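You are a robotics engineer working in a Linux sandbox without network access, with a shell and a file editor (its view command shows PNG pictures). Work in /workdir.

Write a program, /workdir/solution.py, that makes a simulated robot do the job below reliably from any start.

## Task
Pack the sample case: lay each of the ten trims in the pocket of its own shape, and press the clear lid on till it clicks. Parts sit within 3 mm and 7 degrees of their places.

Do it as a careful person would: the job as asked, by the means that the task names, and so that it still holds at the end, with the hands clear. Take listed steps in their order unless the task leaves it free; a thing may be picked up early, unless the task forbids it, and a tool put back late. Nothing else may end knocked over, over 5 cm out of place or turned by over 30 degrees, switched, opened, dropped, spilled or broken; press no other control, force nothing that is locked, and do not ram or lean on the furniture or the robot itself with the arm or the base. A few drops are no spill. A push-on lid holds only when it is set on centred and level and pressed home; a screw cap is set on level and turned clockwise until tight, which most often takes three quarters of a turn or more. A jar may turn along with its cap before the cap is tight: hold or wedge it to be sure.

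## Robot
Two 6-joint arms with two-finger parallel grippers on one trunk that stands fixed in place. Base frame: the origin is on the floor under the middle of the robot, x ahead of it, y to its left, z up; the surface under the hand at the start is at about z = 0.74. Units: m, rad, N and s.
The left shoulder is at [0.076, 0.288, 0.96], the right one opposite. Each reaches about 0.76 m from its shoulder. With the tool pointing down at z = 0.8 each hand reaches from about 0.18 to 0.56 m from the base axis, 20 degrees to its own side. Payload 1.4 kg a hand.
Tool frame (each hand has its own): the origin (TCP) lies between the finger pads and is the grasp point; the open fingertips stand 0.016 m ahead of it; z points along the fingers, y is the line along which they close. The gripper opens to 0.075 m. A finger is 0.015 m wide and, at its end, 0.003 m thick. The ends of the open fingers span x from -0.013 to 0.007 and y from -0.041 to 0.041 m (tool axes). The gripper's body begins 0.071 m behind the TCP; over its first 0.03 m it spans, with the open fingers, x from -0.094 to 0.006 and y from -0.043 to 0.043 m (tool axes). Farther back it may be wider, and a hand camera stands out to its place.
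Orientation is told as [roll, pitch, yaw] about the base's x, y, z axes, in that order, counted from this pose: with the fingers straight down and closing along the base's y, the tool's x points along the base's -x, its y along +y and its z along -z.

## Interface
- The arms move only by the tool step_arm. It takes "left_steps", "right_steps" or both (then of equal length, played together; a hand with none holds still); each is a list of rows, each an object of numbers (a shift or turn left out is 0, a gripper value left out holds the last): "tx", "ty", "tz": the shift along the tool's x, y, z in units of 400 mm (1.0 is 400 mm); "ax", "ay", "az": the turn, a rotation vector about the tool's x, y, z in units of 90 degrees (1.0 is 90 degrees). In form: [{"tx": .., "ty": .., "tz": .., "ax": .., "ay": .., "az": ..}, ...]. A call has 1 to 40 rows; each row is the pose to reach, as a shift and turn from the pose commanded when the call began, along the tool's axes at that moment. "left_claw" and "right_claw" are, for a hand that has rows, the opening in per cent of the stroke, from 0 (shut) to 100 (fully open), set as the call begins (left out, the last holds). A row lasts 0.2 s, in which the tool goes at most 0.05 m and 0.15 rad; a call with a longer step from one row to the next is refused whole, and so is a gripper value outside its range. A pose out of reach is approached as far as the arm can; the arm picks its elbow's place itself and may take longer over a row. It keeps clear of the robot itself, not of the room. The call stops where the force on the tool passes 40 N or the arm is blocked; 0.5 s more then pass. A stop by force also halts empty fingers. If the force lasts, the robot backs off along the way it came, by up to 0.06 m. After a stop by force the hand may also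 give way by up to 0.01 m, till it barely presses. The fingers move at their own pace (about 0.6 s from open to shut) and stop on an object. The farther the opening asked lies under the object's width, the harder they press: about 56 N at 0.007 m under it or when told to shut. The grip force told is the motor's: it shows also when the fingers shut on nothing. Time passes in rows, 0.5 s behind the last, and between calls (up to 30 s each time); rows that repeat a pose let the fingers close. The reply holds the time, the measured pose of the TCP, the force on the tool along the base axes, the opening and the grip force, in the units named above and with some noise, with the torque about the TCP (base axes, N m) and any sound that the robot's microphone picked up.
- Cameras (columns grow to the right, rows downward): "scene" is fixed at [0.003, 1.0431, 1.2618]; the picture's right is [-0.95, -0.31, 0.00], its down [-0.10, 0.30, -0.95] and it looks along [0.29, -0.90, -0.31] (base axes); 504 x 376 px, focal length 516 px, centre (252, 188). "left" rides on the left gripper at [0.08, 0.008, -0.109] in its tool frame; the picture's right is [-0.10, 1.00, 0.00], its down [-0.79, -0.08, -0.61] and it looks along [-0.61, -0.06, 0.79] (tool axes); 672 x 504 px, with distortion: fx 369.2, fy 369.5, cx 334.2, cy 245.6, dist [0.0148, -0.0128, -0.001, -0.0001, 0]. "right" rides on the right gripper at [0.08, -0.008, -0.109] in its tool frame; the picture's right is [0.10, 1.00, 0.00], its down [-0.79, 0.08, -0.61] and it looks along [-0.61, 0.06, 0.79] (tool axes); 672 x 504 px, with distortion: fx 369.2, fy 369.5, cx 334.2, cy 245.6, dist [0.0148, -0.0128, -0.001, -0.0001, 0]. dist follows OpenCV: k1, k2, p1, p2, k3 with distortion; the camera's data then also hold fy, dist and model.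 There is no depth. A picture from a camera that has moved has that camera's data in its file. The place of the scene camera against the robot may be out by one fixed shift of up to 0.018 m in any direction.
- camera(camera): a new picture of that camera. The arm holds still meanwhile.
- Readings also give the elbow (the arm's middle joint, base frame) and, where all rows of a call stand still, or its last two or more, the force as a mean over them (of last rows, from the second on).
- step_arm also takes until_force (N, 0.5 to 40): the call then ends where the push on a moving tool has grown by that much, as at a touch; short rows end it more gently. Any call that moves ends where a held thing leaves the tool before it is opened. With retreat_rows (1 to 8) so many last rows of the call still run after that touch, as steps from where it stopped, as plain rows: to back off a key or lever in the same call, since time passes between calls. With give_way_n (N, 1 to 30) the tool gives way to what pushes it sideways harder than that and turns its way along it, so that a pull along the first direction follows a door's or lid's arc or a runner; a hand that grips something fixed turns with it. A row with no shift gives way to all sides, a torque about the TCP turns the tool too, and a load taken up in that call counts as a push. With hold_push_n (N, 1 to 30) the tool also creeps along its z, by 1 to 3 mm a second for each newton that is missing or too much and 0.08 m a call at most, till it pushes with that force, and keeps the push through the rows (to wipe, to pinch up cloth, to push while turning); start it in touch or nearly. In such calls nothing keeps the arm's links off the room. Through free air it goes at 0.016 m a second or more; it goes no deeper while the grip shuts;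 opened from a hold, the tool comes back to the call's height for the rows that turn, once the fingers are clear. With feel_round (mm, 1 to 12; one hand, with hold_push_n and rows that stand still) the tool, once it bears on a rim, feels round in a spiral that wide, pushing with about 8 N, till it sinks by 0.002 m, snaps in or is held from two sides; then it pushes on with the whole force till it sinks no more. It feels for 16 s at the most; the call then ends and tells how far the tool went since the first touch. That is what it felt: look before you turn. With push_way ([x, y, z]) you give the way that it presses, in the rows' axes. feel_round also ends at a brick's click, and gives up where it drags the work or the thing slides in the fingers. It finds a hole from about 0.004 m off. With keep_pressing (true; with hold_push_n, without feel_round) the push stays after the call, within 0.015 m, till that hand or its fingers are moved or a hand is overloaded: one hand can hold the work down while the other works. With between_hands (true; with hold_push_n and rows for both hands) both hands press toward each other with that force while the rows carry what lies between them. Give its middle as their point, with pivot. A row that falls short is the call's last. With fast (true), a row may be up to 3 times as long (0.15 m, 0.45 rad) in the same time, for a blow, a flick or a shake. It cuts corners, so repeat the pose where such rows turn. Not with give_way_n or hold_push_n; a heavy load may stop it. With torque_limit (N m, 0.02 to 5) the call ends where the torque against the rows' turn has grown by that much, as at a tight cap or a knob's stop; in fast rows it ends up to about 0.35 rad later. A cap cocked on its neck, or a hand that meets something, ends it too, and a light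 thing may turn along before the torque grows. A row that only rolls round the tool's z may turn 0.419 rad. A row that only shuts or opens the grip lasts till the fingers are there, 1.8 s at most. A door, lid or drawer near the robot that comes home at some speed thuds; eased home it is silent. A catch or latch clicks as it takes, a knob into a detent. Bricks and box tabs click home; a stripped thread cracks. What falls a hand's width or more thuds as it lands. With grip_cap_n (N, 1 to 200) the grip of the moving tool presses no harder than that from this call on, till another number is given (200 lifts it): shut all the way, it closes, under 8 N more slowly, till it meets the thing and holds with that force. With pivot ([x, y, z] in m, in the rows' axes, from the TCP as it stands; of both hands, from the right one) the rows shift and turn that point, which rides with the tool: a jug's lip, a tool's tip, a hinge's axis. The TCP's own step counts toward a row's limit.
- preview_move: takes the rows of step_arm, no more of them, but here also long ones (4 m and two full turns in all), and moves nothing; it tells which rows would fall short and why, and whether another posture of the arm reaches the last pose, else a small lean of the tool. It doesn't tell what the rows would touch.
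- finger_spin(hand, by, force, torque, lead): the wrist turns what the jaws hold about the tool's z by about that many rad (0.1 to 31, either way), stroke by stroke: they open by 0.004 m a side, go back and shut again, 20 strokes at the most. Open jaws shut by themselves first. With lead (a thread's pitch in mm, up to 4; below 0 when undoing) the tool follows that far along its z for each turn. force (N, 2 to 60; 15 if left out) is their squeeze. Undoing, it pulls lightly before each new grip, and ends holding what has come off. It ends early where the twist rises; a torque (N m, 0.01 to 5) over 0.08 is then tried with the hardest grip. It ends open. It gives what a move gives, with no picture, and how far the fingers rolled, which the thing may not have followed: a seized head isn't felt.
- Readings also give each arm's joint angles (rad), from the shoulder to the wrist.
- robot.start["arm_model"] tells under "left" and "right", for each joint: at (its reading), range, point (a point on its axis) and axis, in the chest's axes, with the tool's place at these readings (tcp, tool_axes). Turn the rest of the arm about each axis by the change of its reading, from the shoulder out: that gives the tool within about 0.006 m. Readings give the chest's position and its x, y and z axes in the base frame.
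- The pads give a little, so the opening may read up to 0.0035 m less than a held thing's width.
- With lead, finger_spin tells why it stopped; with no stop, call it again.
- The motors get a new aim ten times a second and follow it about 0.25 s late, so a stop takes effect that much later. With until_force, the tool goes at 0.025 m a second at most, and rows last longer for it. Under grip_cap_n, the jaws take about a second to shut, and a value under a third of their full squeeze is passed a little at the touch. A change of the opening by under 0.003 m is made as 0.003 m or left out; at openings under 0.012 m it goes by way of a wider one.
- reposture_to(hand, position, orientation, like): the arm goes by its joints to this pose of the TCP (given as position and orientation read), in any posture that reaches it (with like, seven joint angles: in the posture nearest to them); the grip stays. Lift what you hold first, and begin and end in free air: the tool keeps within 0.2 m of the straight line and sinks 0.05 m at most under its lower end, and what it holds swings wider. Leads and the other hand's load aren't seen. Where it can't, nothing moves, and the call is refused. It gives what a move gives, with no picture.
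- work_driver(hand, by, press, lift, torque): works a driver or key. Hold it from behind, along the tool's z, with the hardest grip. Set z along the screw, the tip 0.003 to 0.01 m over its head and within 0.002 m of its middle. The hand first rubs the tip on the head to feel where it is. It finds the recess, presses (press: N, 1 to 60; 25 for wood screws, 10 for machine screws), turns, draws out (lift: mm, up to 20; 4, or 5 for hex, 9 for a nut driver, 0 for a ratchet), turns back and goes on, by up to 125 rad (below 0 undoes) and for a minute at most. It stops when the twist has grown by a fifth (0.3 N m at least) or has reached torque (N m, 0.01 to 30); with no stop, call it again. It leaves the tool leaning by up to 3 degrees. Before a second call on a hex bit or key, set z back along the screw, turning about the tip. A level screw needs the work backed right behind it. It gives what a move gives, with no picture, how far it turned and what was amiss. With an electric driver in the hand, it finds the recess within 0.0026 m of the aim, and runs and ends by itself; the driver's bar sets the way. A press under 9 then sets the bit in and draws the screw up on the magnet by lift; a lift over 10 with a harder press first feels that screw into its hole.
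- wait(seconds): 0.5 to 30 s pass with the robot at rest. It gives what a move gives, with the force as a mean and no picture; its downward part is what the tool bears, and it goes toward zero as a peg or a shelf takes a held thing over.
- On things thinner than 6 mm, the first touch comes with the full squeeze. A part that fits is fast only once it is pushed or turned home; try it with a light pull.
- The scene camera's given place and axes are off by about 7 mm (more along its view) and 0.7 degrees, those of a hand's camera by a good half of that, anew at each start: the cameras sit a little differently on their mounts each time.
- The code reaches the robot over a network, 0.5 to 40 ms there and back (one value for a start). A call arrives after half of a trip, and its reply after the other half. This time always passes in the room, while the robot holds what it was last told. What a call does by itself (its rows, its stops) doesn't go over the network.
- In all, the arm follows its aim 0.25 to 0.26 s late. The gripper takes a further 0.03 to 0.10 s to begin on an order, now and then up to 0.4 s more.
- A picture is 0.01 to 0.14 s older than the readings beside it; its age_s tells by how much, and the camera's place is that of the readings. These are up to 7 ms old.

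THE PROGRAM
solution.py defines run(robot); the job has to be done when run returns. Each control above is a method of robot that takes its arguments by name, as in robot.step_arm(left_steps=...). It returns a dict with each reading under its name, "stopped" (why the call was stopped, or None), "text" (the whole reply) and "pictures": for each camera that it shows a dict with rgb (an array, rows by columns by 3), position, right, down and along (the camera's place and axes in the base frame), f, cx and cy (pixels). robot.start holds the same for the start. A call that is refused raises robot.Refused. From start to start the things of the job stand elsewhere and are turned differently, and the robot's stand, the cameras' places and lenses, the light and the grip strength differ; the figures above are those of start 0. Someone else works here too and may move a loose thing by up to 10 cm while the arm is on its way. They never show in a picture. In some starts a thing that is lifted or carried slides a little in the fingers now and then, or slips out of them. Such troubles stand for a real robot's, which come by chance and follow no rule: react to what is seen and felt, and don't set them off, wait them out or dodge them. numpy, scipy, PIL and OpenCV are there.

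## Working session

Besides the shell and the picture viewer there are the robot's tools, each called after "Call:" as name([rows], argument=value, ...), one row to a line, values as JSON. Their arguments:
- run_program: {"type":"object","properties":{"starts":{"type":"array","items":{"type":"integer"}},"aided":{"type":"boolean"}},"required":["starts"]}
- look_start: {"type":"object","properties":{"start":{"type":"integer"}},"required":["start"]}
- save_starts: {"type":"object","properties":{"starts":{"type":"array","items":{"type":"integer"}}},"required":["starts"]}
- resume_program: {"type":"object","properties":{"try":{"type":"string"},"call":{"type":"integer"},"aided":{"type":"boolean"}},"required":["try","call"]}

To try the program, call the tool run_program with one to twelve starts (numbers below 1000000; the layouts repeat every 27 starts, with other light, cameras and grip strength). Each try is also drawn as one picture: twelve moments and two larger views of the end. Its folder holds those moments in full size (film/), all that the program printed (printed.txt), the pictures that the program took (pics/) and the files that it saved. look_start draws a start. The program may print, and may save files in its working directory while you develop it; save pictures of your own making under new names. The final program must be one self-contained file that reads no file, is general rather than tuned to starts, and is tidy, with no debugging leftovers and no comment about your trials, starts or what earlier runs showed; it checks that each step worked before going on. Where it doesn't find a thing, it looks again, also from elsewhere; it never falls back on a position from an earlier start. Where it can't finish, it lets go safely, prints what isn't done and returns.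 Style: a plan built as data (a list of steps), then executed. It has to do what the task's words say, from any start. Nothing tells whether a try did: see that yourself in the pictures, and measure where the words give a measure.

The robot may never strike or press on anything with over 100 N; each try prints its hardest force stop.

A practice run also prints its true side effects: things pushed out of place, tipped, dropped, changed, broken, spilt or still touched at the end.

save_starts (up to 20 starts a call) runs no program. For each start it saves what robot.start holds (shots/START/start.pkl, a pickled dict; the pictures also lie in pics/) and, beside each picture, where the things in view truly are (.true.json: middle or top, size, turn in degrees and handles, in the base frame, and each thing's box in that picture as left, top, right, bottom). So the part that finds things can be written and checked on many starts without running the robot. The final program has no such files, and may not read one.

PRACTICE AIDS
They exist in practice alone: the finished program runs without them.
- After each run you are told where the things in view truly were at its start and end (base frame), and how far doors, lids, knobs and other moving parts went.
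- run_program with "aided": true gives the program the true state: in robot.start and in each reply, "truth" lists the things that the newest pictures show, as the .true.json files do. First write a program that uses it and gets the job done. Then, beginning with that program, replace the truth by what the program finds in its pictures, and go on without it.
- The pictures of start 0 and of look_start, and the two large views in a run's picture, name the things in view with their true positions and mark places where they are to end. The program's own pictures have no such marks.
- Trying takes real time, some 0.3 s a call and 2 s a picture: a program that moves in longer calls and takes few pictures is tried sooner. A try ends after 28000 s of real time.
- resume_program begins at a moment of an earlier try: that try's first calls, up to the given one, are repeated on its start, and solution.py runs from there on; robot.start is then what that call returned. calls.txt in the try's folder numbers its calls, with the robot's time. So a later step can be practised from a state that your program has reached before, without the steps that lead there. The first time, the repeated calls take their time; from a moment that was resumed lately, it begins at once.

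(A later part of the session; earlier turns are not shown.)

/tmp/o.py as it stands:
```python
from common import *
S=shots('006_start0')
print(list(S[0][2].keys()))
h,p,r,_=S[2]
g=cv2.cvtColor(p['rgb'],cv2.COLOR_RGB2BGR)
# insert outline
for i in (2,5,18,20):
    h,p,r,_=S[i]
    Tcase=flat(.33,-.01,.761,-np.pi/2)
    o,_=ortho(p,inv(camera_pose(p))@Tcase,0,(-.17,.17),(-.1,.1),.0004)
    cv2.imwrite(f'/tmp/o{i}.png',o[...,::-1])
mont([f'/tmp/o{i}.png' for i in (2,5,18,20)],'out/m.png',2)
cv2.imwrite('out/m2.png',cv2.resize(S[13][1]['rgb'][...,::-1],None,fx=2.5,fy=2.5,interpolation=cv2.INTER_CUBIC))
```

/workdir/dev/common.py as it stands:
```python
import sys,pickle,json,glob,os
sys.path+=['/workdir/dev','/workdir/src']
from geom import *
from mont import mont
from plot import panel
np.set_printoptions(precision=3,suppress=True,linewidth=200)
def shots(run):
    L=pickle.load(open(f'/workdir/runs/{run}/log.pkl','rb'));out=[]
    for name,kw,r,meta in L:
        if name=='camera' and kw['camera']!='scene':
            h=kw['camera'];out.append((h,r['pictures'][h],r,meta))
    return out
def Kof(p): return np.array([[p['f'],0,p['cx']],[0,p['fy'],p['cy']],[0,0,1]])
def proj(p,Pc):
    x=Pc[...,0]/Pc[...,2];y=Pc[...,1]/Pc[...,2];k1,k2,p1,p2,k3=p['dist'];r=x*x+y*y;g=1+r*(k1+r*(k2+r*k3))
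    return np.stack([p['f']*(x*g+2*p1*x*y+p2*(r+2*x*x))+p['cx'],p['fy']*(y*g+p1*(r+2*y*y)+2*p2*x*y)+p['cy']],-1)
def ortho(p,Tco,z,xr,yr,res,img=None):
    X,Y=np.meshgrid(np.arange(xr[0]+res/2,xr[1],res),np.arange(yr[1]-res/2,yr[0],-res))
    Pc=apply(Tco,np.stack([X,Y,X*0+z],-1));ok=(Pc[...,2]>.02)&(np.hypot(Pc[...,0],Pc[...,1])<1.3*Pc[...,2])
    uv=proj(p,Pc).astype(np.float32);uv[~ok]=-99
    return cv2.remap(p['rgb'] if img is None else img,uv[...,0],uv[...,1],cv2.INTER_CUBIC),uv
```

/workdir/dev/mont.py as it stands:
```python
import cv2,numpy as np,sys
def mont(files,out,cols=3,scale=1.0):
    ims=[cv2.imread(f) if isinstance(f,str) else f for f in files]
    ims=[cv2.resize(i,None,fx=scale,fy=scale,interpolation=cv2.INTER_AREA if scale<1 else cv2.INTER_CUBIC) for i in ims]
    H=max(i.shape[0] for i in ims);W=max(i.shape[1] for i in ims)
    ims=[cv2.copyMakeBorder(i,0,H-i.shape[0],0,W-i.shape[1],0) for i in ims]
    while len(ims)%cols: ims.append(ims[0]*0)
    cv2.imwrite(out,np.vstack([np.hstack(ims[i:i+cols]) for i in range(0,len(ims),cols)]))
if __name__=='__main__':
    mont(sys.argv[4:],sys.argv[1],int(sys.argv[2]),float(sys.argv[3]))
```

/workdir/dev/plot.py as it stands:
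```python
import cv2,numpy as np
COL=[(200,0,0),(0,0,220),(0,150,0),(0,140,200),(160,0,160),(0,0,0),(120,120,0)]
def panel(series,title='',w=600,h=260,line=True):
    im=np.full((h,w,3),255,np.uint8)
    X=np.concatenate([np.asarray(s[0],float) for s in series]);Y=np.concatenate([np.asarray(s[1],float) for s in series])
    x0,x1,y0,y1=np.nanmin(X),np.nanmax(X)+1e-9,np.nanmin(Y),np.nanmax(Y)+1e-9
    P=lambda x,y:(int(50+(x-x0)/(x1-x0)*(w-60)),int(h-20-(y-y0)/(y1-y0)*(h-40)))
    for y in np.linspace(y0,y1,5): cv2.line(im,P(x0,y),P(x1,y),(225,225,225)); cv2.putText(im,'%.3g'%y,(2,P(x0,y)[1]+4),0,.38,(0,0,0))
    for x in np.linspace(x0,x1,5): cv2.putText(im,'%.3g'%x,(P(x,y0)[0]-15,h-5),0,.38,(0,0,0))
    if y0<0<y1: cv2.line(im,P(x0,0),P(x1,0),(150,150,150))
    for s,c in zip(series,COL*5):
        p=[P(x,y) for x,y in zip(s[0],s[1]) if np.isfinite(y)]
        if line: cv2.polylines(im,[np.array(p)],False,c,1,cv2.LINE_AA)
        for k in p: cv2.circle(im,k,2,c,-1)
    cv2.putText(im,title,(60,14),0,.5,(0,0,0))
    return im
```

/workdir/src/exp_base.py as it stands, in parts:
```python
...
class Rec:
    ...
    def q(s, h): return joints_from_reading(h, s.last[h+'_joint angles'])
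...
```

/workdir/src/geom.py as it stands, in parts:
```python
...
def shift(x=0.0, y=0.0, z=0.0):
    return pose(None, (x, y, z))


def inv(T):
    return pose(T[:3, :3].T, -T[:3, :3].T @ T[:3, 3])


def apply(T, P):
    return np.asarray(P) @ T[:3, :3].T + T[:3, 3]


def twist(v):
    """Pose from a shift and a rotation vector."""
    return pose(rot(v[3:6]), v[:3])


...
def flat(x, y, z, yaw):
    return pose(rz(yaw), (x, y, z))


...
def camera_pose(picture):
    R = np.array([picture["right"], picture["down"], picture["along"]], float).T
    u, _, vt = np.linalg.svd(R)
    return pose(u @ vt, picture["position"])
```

View /workdir/out/m.png

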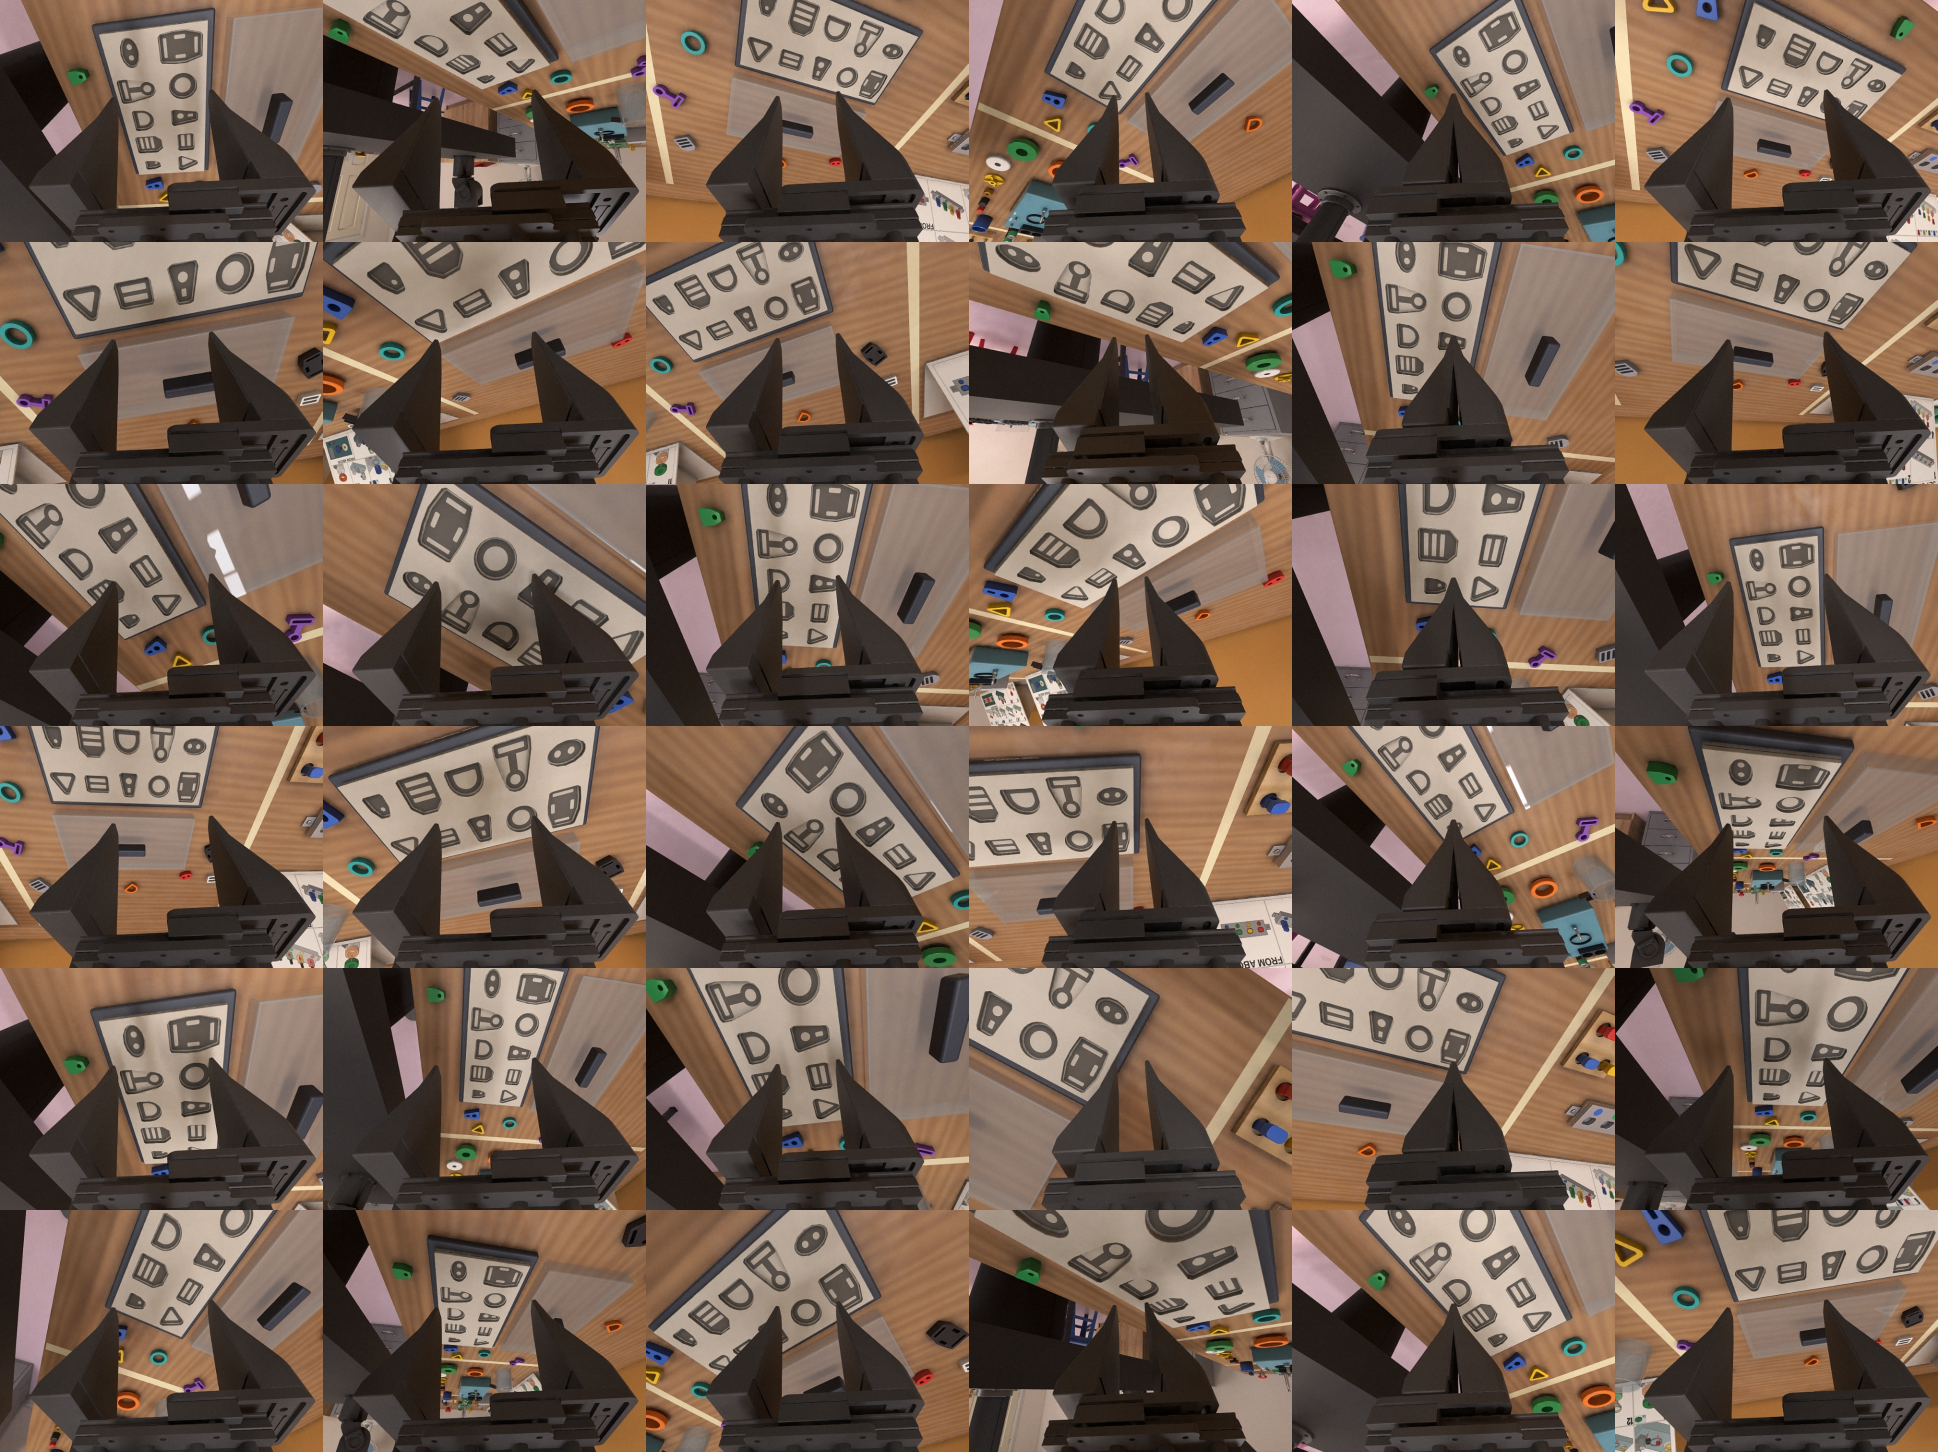

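View /workdir/out/m2.png

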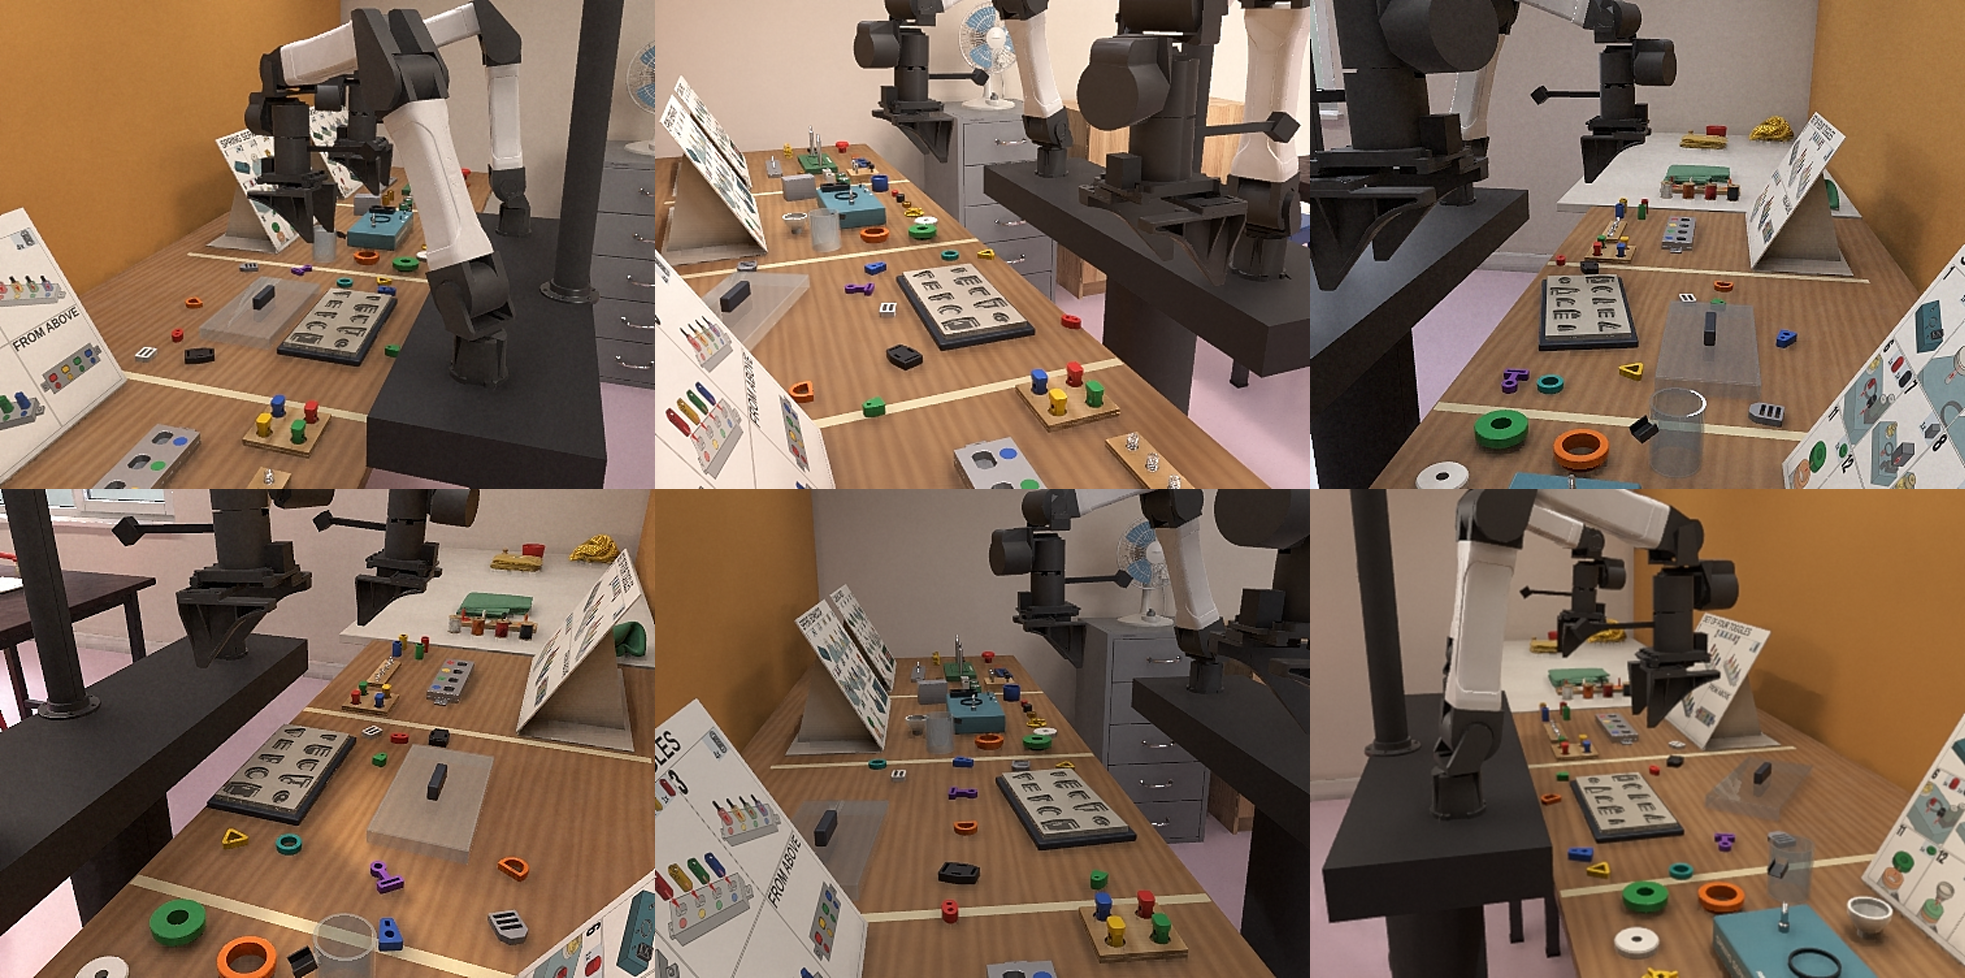

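```bash
cd /workdir; cp /tmp/o.py dev/t.py; python3 dev/t.py && python3 dev/mont.py out/m.png 2 0.8 /tmp/o2.png /tmp/o5.png /tmp/o18.png /tmp/o20.png && python3 -c "
import cv2;a=cv2.imread('out/m2.png');cv2.imwrite('out/m2.png',a[100:1100,300:1500])"
```

```text
['stopped', 'text', 'taken', 'truth', 'pictures']
```

View /workdir/out/m.png

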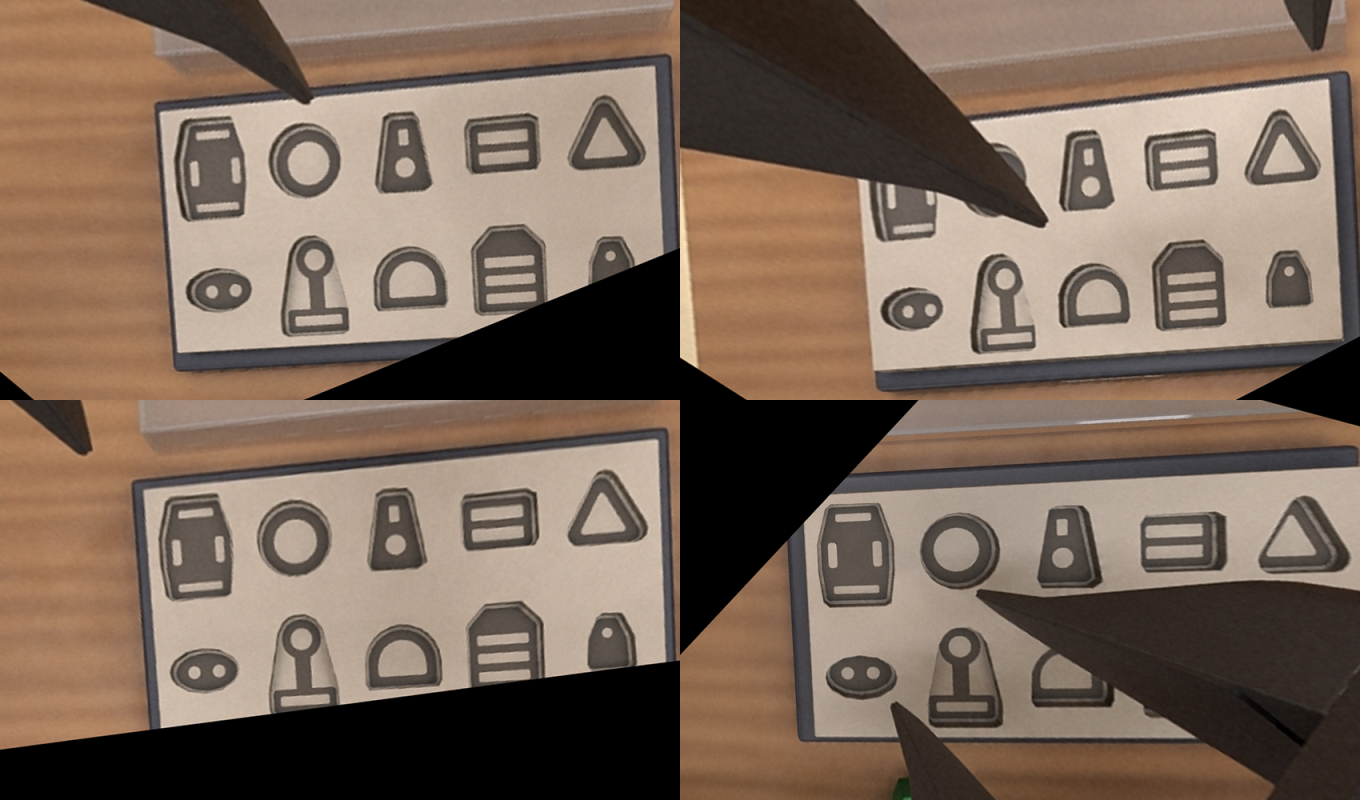

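View /workdir/out/m2.png

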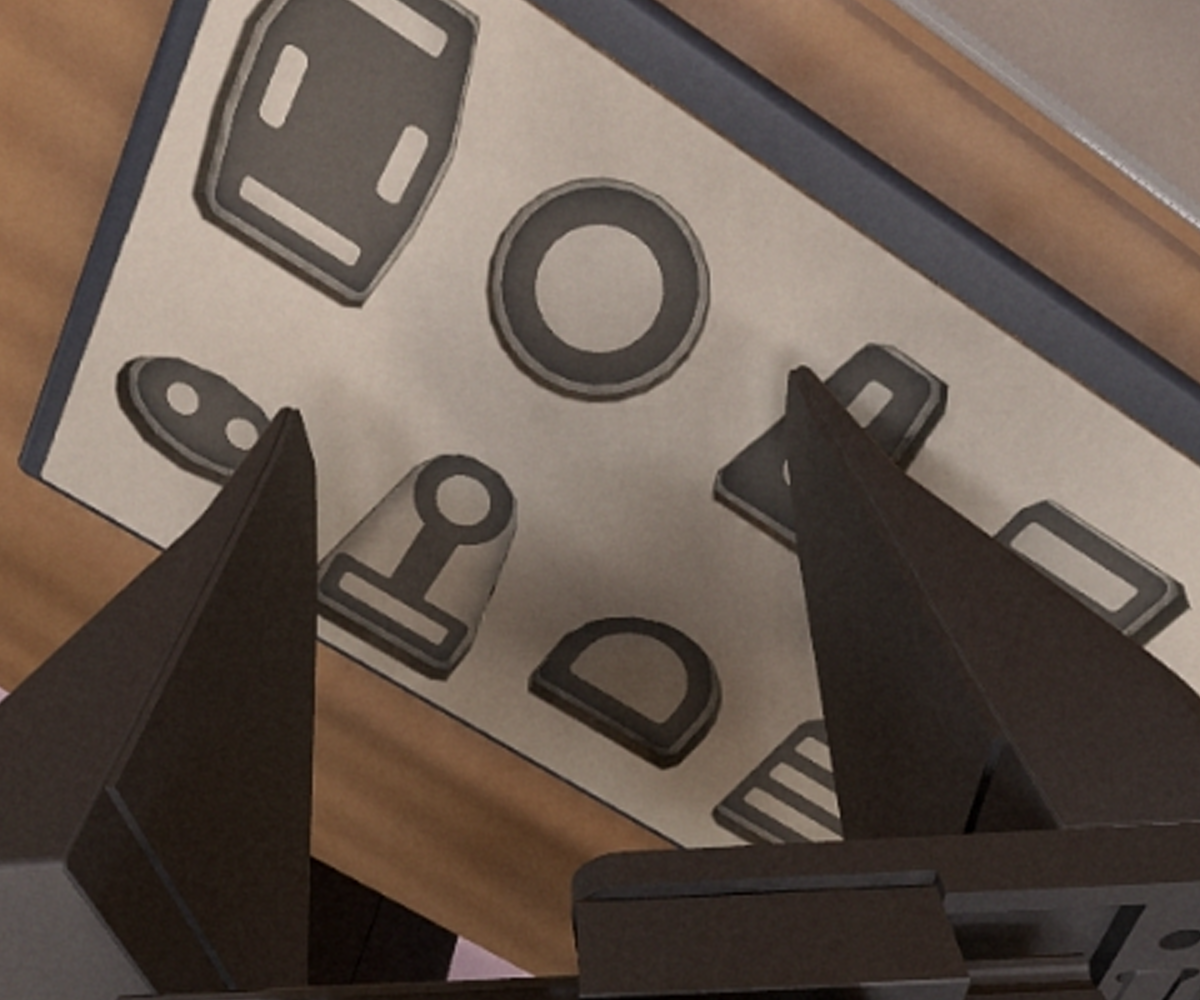

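```bash
cd /workdir; cat > dev/boot.py <<'E'
from common import *
from scipy.optimize import least_squares
d=pickle.load(open('shots/9/start.pkl','rb'));p=d['pictures']['left']
hsv=cv2.cvtColor(cv2.GaussianBlur(p['rgb'],(0,0),.8),cv2.COLOR_RGB2HSV)
m=((hsv[...,1]<80)&(hsv[...,2]>120)).astype(np.uint8)
n,lab=cv2.connectedComponents(m);m=(lab==lab[140,280]).astype(np.uint8)
c=cv2.convexHull(max(cv2.findContours(m,0,1)[0],key=cv2.contourArea));quad=cv2.approxPolyDP(c,6,True)[:,0].astype(float);print(quad)
T0=inv(camera_pose(p))@flat(.343,.08,.761,np.radians(-88))
def corners(H): return np.array([[-.126,-H,0],[.126,-H,0],[.126,H,0],[-.126,H,0]])
uv=proj(p,apply(T0,corners(.063)));quad=quad[[np.argmin(np.linalg.norm(quad-u,axis=1)) for u in uv]]
r=least_squares(lambda x:(proj(p,apply(T0@twist(x),corners(x[6])))-quad).ravel(),np.r_[np.zeros(6),.063]);print(r.x,r.fun)
T=T0@twist(r.x)
o,_=ortho(p,T,0,(-.14,.14),(-.075,.075),.001)
def feat(rgb):
    g=np.log(rgb.astype(np.float32).mean(2)+10);return cv2.GaussianBlur(g,(0,0),1.2)-cv2.GaussianBlur(g,(0,0),8)
tmpl=feat(o)
def gripmask(p):
    g=cv2.GaussianBlur(p['rgb'],(0,0),2).max(2);m=(g<72).astype(np.uint8);m[:170]=0;m=cv2.morphologyEx(m,cv2.MORPH_OPEN,np.ones((5,5)))
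    n,lab=cv2.connectedComponents(m);return cv2.dilate((lab==lab[480,330]).astype(np.uint8),np.ones((7,7)))
out={}
for run,Tc in (('006_start0',flat(.33,-.01,.761,-np.pi/2)),('006_start6',flat(.256,.121,.761,np.radians(91)))):
  for i,(h,p,_,_) in enumerate(shots(run)):
    T=inv(camera_pose(p))@Tc;gm=gripmask(p)
    def sample(T,xr=(-.14,.14),yr=(-.075,.075),res=.001):
        o,uv=ortho(p,T,0,xr,yr,res);ok=cv2.remap(1-gm,uv[...,0],uv[...,1],0).astype(np.float32)
        g=np.log(o.astype(np.float32).mean(2)+10);s=.001/res
        B=lambda k:cv2.GaussianBlur(g*ok,(0,0),k*s)/(cv2.GaussianBlur(ok,(0,0),k*s)+1e-4)
        return (B(1.2)-B(8))*ok,ok
    best=None;t2=cv2.resize(tmpl,None,fx=.5,fy=.5,interpolation=cv2.INTER_AREA)
    for a in np.radians(np.arange(-9,10,3)):
      for dz in (-.02,-.01,0,.01,.02):
        Tt=T@flat(0,0,dz,a);f,ok=sample(Tt,(-.2,.2),(-.135,.135),.002)
        R=cv2.matchTemplate(f,t2,cv2.TM_CCORR);_,v,_,l=cv2.minMaxLoc(R)
        if best is None or v>best[0]: best=(v,Tt@shift((l[0]-30)*.002,-(l[1]-30)*.002,0))
    T=best[1]
    for sig in (2,.5):
        tb=cv2.GaussianBlur(tmpl,(0,0),sig);ok0=cv2.erode(sample(T)[1],np.ones((7,7)))>0;ok0[:9]=0;ok0[-9:]=0;ok0[:,:11]=0;ok0[:,-11:]=0
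        for it in range(12):
            F=lambda x:cv2.GaussianBlur(sample(T@twist(x))[0],(0,0),sig)[ok0]
            f0=F(np.zeros(6));e=np.r_[[3e-4]*3,[3e-3]*3];J=np.array([(F(np.eye(6)[k]*e[k])-f0) for k in range(6)]).T
            a=f0@tb[ok0]/(tb[ok0]@tb[ok0]);x=np.linalg.solve(J.T@J+1e-3*np.eye(6),J.T@(a*tb[ok0]-f0));T=T@twist(x*e*1.3)
    cc=np.corrcoef(f0,tb[ok0])[0,1];out[run,i]=(T,cc,ok0.mean())
  print(run,np.array([out[run,i][1] for i in range(72)]))
pickle.dump(out,open('out/boot.pkl','wb'))
E
time python3 dev/boot.py
```

```text
[[413. 188.]
 [172. 207.]
 [117.  84.]
 [415.  49.]]
[-0.005 -0.    -0.004  0.002  0.035 -0.024  0.062] [ 0.083 -0.071  0.03   0.071 -0.028 -0.03  -0.112  0.036]
006_start0 [ 0.894  0.554  0.937  0.981  0.92   0.879  0.941  0.891  0.973  0.713  0.915  0.882  0.839  0.724  0.927  0.169  0.973  0.91   0.982  0.928  0.663  0.905  0.918  0.056  0.845  0.96   0.89   0.927
  0.985  0.282  0.987  0.109  0.95   0.049  0.913  0.839  0.979  0.479  0.975  0.515  0.964  0.567  0.973  0.982  0.916  0.93   0.935  0.706  0.961  0.88   0.942  0.895  0.975 -0.041  0.946  0.958
  0.892  0.806  0.958  0.532  0.901  0.901  0.988  0.783  0.926  0.913  0.987  0.469  0.958  0.929  0.911  0.951]
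006_start6 [ 0.955  0.17   0.889  0.917  0.222  0.047  0.183  0.775    nan  0.074    nan  0.878  0.186 -0.015  0.908  0.966  0.892  0.923  0.944  0.833  0.844  0.949  0.07   0.12   0.901  0.32   0.93  -0.029
  0.885  0.439  0.946  0.961  0.289  0.74  -0.118    nan  0.132  0.967  0.767  0.815  0.837  0.786  0.926  0.733  0.864  0.756  0.792  0.945  0.915  0.802  0.89   0.905  0.85   0.719  0.923  0.91
  0.896  0.814  0.94   0.905  0.864  0.919  0.958  0.783  0.901  0.933  0.934  0.793  0.869  0.617  0.795  0.883]/workdir/dev/common.py:20: RuntimeWarning: overflow encountered in cast
  uv=proj(p,Pc).astype(np.float32);uv[~ok]=-99
/workdir/dev/boot.py:41: RuntimeWarning: invalid value encountered in scalar divide
  a=f0@tb[ok0]/(tb[ok0]@tb[ok0]);x=np.linalg.solve(J.T@J+1e-3*np.eye(6),J.T@(a*tb[ok0]-f0));T=T@twist(x*e*1.3)
numpy/lib/_function_base_impl.py:571: RuntimeWarning: Mean of empty slice.
  avg = a.mean(axis, **keepdims_kw)
numpy/_core/_methods.py:136: RuntimeWarning: invalid value encountered in divide
  ret = um.true_divide(
numpy/lib/_function_base_impl.py:3057: RuntimeWarning: Degrees of freedom <= 0 for slice
  c = cov(x, y, rowvar, dtype=dtype)
numpy/lib/_function_base_impl.py:2914: RuntimeWarning: divide by zero encountered in divide
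  c *= np.true_divide(1, fact)
numpy/lib/_function_base_impl.py:2914: RuntimeWarning: invalid value encountered in multiply
  c *= np.true_divide(1, fact)

real	2m9.566s
user	2m1.993s
sys	0m7.901s
```

```bash
cd /workdir; cat > dev/ba.py <<'E'
from common import *
from scipy.ndimage import gaussian_filter1d
B=pickle.load(open('out/boot.pkl','rb'))
def gripmask(p):
    g=cv2.GaussianBlur(p['rgb'],(0,0),2).max(2);m=(g<72).astype(np.uint8);m[:170]=0;m=cv2.morphologyEx(m,cv2.MORPH_OPEN,np.ones((5,5)))
    n,lab=cv2.connectedComponents(m);return cv2.dilate((lab==lab[480,330]).astype(np.uint8),np.ones((9,9)))
V=[]
for run in ('006_start0','006_start6'):
    for i,(h,p,_,_) in enumerate(shots(run)):
        if B[run,i][1]>.8:
            g=p['rgb'].astype(np.float32).mean(2)
            V.append(dict(key=(run,i),h=h,p=p,T=B[run,i][0],g=g,ok=1-gripmask(p)))
def mosaic(z,res=.0002,power=6,views=None):
    acc=0;W=0
    for v in views or V:
        o,uv=ortho(v['p'],v['T'],z,(-.14,.14),(-.075,.075),res)
        ok=cv2.remap(v['ok'],uv[...,0],uv[...,1],0).astype(np.float32)
        C=inv(v['T'])[:3,3];X,Y=np.meshgrid(np.arange(-.14+res/2,.14,res),np.arange(.075-res/2,-.075,-res))
        d=np.sqrt((X-C[0])**2+(Y-C[1])**2+C[2]**2);w=cv2.blur(cv2.erode(ok,np.ones((15,15))),(15,15))*(C[2]/d)**power/d**5
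        acc=acc+o*w[...,None];W=W+w
    return (acc/(W[...,None]+1e-9)).astype(np.uint8)
def resample(c,step):
    c=np.r_[c,c[:1]];s=np.r_[0,np.cumsum(np.linalg.norm(np.diff(c,axis=0),axis=1))];t=np.linspace(0,s[-1],int(s[-1]/step),endpoint=False)
    return np.c_[np.interp(t,s,c[:,0]),np.interp(t,s,c[:,1])]
def normals(c):
    t=np.roll(c,-1,0)-np.roll(c,1,0);t/=np.linalg.norm(t,axis=1)[:,None];return np.c_[t[:,1],-t[:,0]]
def measure(v,P,N,rng=3):
    T=v['T'];p=v['p'];Pc=apply(T,P);tan=np.c_[-N[:,1],N[:,0],0*N[:,0]]
    u=proj(p,Pc);t=proj(p,apply(T,P+1e-4*tan))-u;t/=np.linalg.norm(t,axis=1)[:,None];n=np.c_[t[:,1],-t[:,0]]
    s=((proj(p,apply(T,P+1e-4*N))-u)*n).sum(1);n*=np.sign(s)[:,None];s=abs(s)/1e-4
    k=np.arange(-rng-1,rng+1.01,.5);q=(u[:,None]+k[None,:,None]*n[:,None]).astype(np.float32)
    I=sum(cv2.remap(v['g'],q[...,0]+np.float32(a)*t[:,:1].astype('f'),q[...,1]+np.float32(a)*t[:,1:].astype('f'),cv2.INTER_CUBIC) for a in(-.7,0,.7))/3
    ok=(cv2.remap(v['ok'],q[...,0],q[...,1],0).min(1)>0)&(Pc[:,2]>.03)&(np.hypot(Pc[:,0],Pc[:,1])<1.3*Pc[:,2])
    G=I[:,2:]-I[:,:-2];j=np.argmax(G[:,1:-1],1)+1;r=np.arange(len(P));a,b,c=G[r,j-1],G[r,j],G[r,j+1]
    ok&=(b>8)&(b>=a)&(b>=c);e=k[j+1]+.5*.5*(a-c)/np.minimum(a-2*b+c,-1e-6)
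    J=np.array([((proj(p,apply(T@twist(np.eye(6)[i]*1e-5),P))-u)*n).sum(1)/1e-5 for i in range(6)]).T
    return e,ok,J,s
if __name__=='__main__':
    res=.0002;m=mosaic(-.001,power=30);cv2.imwrite('out/m.png',m[...,::-1])
    g=cv2.GaussianBlur(m.astype(np.float32).mean(2),(0,0),1.5);bg=cv2.GaussianBlur(cv2.dilate(g,np.ones((201,201))),(0,0),30)
    cs,hi=cv2.findContours((g/bg>.73).astype(np.uint8),cv2.RETR_TREE,1)
    tomm=lambda c:np.c_[(c[:,0,0]+.5)*res-.14,.075-(c[:,0,1]+.5)*res]
    top=max(range(len(cs)),key=lambda i:cv2.contourArea(cs[i]) if cv2.contourArea(cs[i])<9e5 else 0)
    curves=[]
    def add(c,kind,lightout):
        c=tomm(c)
        if cv2.contourArea(c.astype('f'),True)<0:c=c[::-1]
        c=resample(gaussian_filter1d(resample(c,.0002),2,axis=0,mode='wrap'),.0006);curves.append(dict(c=c,kind=kind,sign=lightout))
    add(cv2.convexHull(cs[top]),'edge',-1)
    for i in range(len(cs)):
        if hi[0,i,3]==top and cv2.contourArea(cs[i])>3000:
            add(cv2.convexHull(cs[i]),'rim',1)
            for j in range(len(cs)):
                if hi[0,j,3]==i and cv2.contourArea(cs[j])>200 and cv2.contourArea(cs[j])/cv2.contourArea(cv2.convexHull(cs[j]))>.9: add(cs[j],'hole',-1)
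    print([(c['kind'],len(c['c'])) for c in curves])
    depth=.003
    for it in range(14):
        P=np.vstack([np.c_[c['c'],np.full(len(c['c']),-depth if c['kind']=='hole' else 0)] for c in curves])
        N=np.vstack([np.c_[normals(c['c'])*c['sign'],np.zeros(len(c['c']))] for c in curves]);hole=P[:,2]<0
        num=np.zeros(len(P));den=num+1e-9;dn=0;dd=0;rms=[]
        for v in V:
            for k in range(3 if it<3 else 2):
                e,ok,J,s=measure(v,P,N,3 if it<4 else 1.5);sc=1.5 if it<4 else .5;w=ok/(1+(e/sc)**2)**2
                x=np.linalg.solve(J.T@(J*w[:,None])+np.eye(6),J.T@(w*e));v['T']=v['T']@twist(x)
            e=e-J@x;num+=w*s*e;den+=w*s*s;rms.append(np.sqrt((w*e*e).sum()/w.sum()));v['rms']=rms[-1]
            jd=-J[:,2]*hole;jd=jd-J@np.linalg.solve(J.T@(J*w[:,None])+np.eye(6),J.T@(w*jd));dn+=(w*jd*e).sum();dd+=(w*jd*jd).sum()
        depth+=dn/dd*1.2;off=num/den;k=0
        for c in curves:
            n=len(c['c']);c['c']=resample(c['c']+N[k:k+n,:2]*gaussian_filter1d(off[k:k+n],.7,mode='wrap')[:,None],.0006);k+=n
        print(it,'depth',depth,'rms',np.median(rms),np.max(rms),np.abs(off).mean())
    pickle.dump((curves,depth,{v['key']:(v['T'],v['rms']) for v in V}),open('out/ba.pkl','wb'))
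    mont([mosaic(0,power=4)[...,::-1],mosaic(-depth,power=25)[...,::-1]],'out/m.png',1)
E
time python3 dev/ba.py 2>&1 | grep -v -i warn
```

```text
[('edge', 1239), ('rim', 155), ('hole', 31), ('hole', 31), ('rim', 149), ('hole', 22), ('rim', 199), ('hole', 117), ('rim', 243), ('hole', 94), ('hole', 95), ('hole', 94), ('rim', 246), ('hole', 91), ('hole', 93), ('hole', 54), ('rim', 204), ('hole', 97), ('hole', 93), ('rim', 201), ('hole', 110), ('rim', 201), ('hole', 50), ('hole', 33), ('rim', 198), ('hole', 103), ('rim', 270), ('hole', 82), ('hole', 49), ('hole', 50), ('hole', 66)]
0 depth 0.003908187363275402 rms 0.5489465992306266 0.7494409185390426 0.0002419986234487985
1 depth 0.004144672577065721 rms 0.33856571199931923 0.468156144282843 0.00010076984322530331
2 depth 0.0043758236243754455 rms 0.2774039828514138 0.37922512130208474 5.1669182516444954e-05
3 depth 0.004454963857440985 rms 0.25876074394739335 0.3471357311627221 4.4865237074898183e-05
4 depth 0.004499126550214795 rms 0.15746399599254848 0.22377535979978688 3.1166972962862736e-05
5 depth 0.004519181680659932 rms 0.14976213625774132 0.21736725028697995 2.5175357867369414e-05
6 depth 0.004534699721077652 rms 0.14591116007777727 0.21468869728802828 1.841534973869637e-05
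7 depth 0.004544003194799084 rms 0.1445664186337093 0.21236288014391796 1.541930160883423e-05
8 depth 0.004549846615169297 rms 0.14238134051247844 0.20881687615304048 1.3507824682233333e-05
9 depth 0.004553877492861587 rms 0.14190959941395606 0.2049046375860305 1.1849273161974354e-05
10 depth 0.004556325457915359 rms 0.1410768223551266 0.20111679907834584 1.080536875396726e-05
11 depth 0.004557867007673369 rms 0.14045694589955363 0.1987631284173294 9.522358184971066e-06
12 depth 0.004558666696096105 rms 0.13993437133982517 0.19555303469796304 8.779129321284164e-06
13 depth 0.00455874167842571 rms 0.13960484769513692 0.19348021921262076 8.212947281219017e-06
real	0m36.198s
user	0m37.312s
sys	0m1.630s
```

View /workdir/out/m.png

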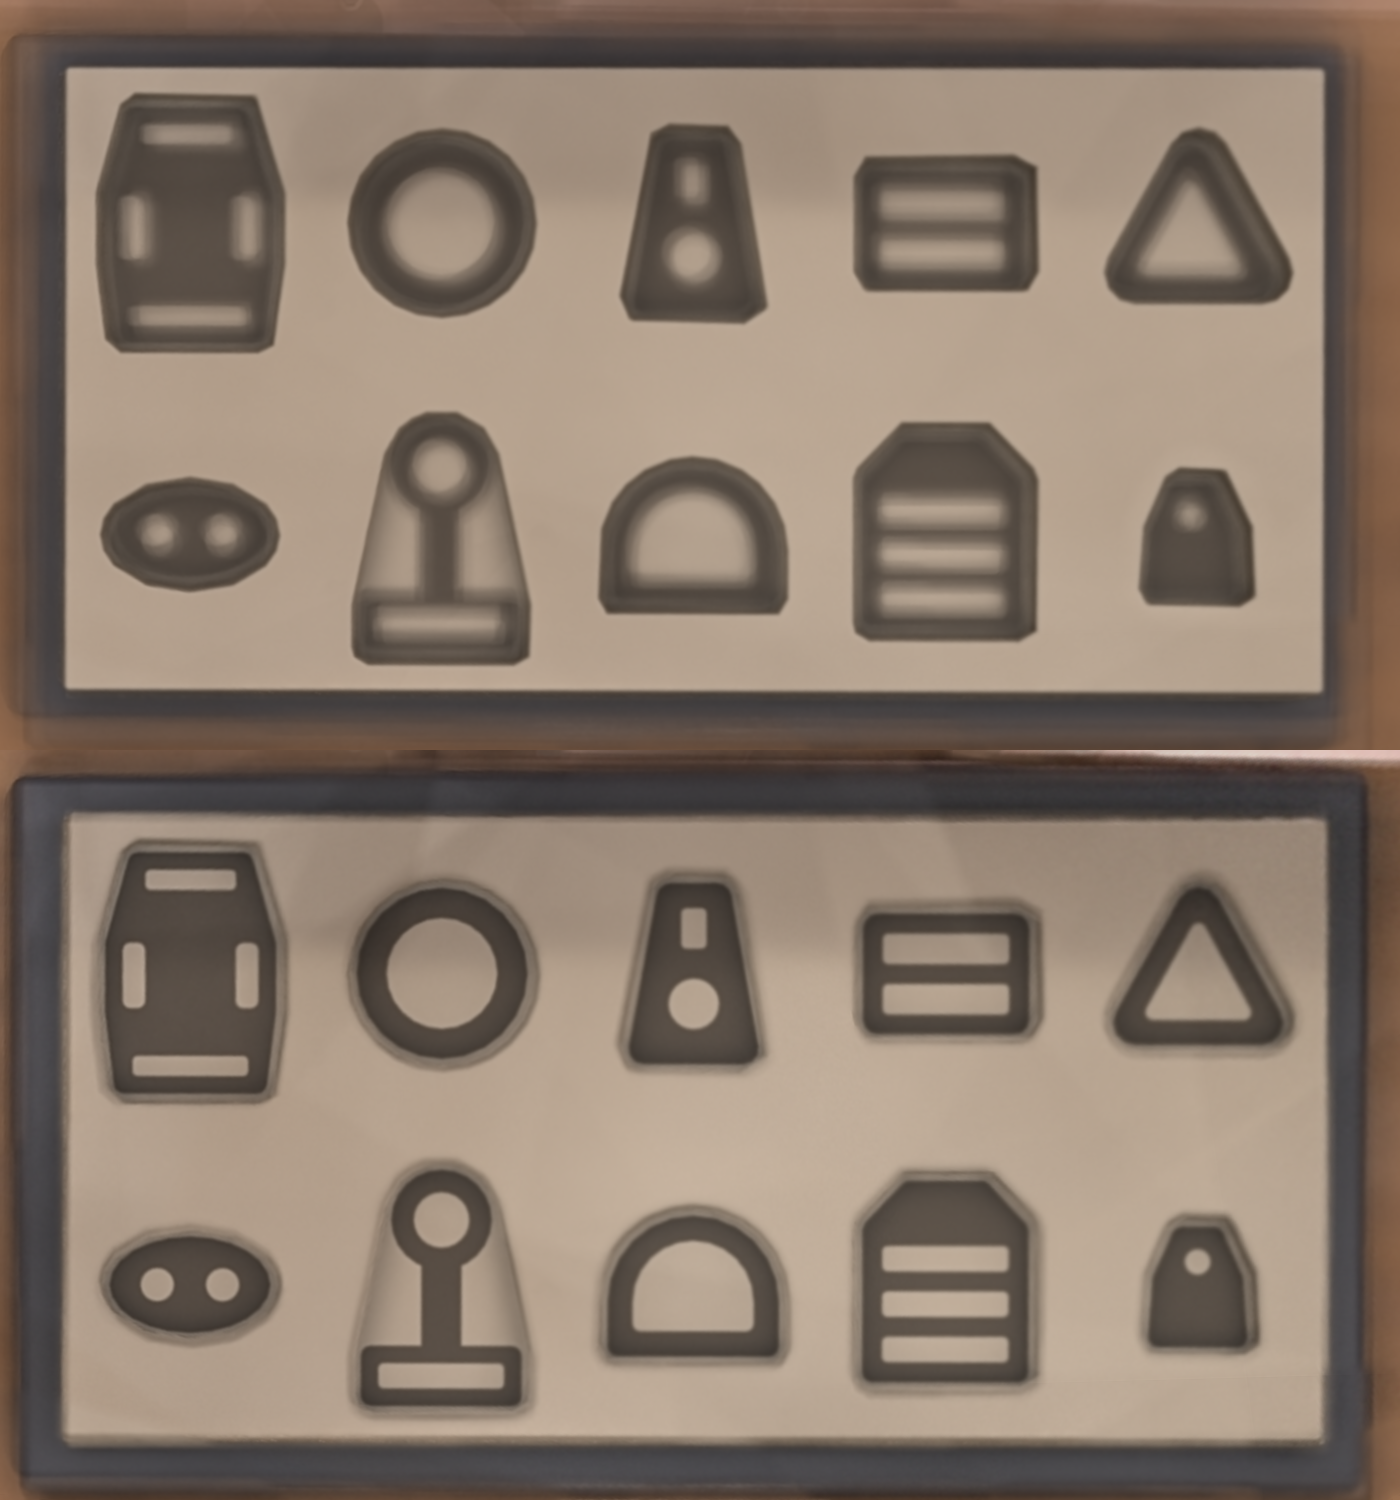

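```bash
cd /workdir; cat > dev/dims.py <<'E'
from ba import *
import ba
curves,depth,TT=pickle.load(open('out/ba.pkl','rb'))
e=curves[0]['c']
# normalise frame
sides={}
for k,(ax,sg) in enumerate([(0,1),(0,-1),(1,1),(1,-1)]):
    lim=(.1245,.061)[ax];o=(.058,.12)[ax]
    q=e[(e[:,ax]*sg>lim)&(abs(e[:,1-ax])<o)];f=np.polyfit(q[:,1-ax],q[:,ax],1);sides[k]=f;print(ax,sg,f*1000)
ang=(sides[2][0]+sides[3][0])/2;cx=(sides[0][1]+sides[1][1])/2;cy=(sides[2][1]+sides[3][1])/2
A=flat(cx,cy,0,ang)
for v in V: v['T']=TT[v['key']][0]@A
for c in curves: c['c']=apply(inv(A),np.c_[c['c'],0*c['c'][:,0]])[:,:2]
pickle.dump((curves,depth,{v['key']:(v['T'],TT[v['key']][1]) for v in V}),open('out/ba2.pkl','wb'))
for c in curves:
    q=c['c']*1000;print(c['kind'],np.round((q.min(0)+q.max(0))/2,2),np.round(q.max(0)-q.min(0),2))
res=.0001
m=mosaic(-depth,res=res,power=25);cv2.imwrite('out/floor.png',m[...,::-1])
g=cv2.GaussianBlur(m.astype(np.float32).mean(2),(0,0),1)
# base outline: plane sweep
for z in (-.007,-.009,-.011,-.013,-.015,-.021):
    m=mosaic(z,res=.0002,power=3).astype(float);k=m[...,0]-m[...,2]
    pr=np.diff(k[250:500].mean(0));pc=np.diff(k[:,400:1000].mean(1))
    print(z,'x',np.argmin(pr[:60])*.2+.2-140,(np.argmax(pr[-60:])+1339)*.2+.2-140,round(pr[-60:].max(),1),'y',75-.2-np.argmin(pc[:50])*.2,75-.2-(np.argmax(pc[-50:])+699)*.2,round(pc[-50:].max(),1))
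E
python3 dev/dims.py 2>&1 | grep -v -i warn
```

```text
0 1 [  4.57  124.783]
0 -1 [   1.995 -126.855]
1 1 [-1.111 61.355]
1 -1 [ -2.819 -63.222]
edge [0.71 0.72] [253.14 126.21]
rim [-100.89  -31.18] [35.63 22.84]
hole [-94.38 -31.21] [6.57 6.54]
hole [-107.44  -31.21] [6.54 6.57]
rim [100.58 -31.3 ] [23.13 27.72]
hole [100.66 -26.28] [4.95 4.9 ]
rim [ -0.22 -31.18] [37.89 31.55]
hole [ -0.26 -31.31] [24.26 18.11]
rim [ 50.21 -30.36] [37.03 43.8 ]
hole [ 50.16 -43.88] [25.31  5.15]
hole [ 50.16 -34.81] [25.31  5.15]
hole [ 50.17 -25.74] [25.31  5.14]
rim [-50.62 -31.92] [35.81 50.59]
hole [-50.62 -49.35] [25.21  5.12]
hole [-40.37 -31.24] [12.54 24.26]
hole [-50.61 -18.16] [11.02 11.02]
rim [50.24 31.4 ] [36.96 27.29]
hole [50.2  26.16] [25.31  6.14]
hole [50.21 36.23] [25.33  6.15]
rim [-50.57  31.17] [37.71 37.69]
hole [-50.58  31.16] [22.09 22.08]
rim [-0.3  31.18] [29.3  39.84]
hole [-0.23 25.14] [10.01 10.01]
hole [-0.23 40.24] [5.11 8.14]
rim [100.73  32.87] [37.49 35.07]
hole [100.68  31.74] [20.95 19.32]
rim [-100.86   31.09] [37.71 51.9 ]
hole [-100.89   12.54] [23.16  4.11]
hole [-89.58  30.65] [ 4.59 13.12]
hole [-112.19   30.64] [ 4.62 13.12]
hole [-100.87   49.75] [18.14  4.12]
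-0.007 x -134.8 134.0 4.0 y 71.0 -70.8 2.5
-0.009 x -135.4 135.0 4.9 y 71.8 -72.00000000000001 3.7
-0.011 x -136.0 136.0 4.8 y 72.2 -72.40000000000002 4.8
-0.013 x -136.4 137.0 3.7 y 72.6 -72.60000000000001 3.8
-0.015 x -136.6 138.2 2.6 y 73.6 -74.00000000000001 2.4
-0.021 x -139.8 138.8 1.0 y 74.0 -74.60000000000001 1.3
```

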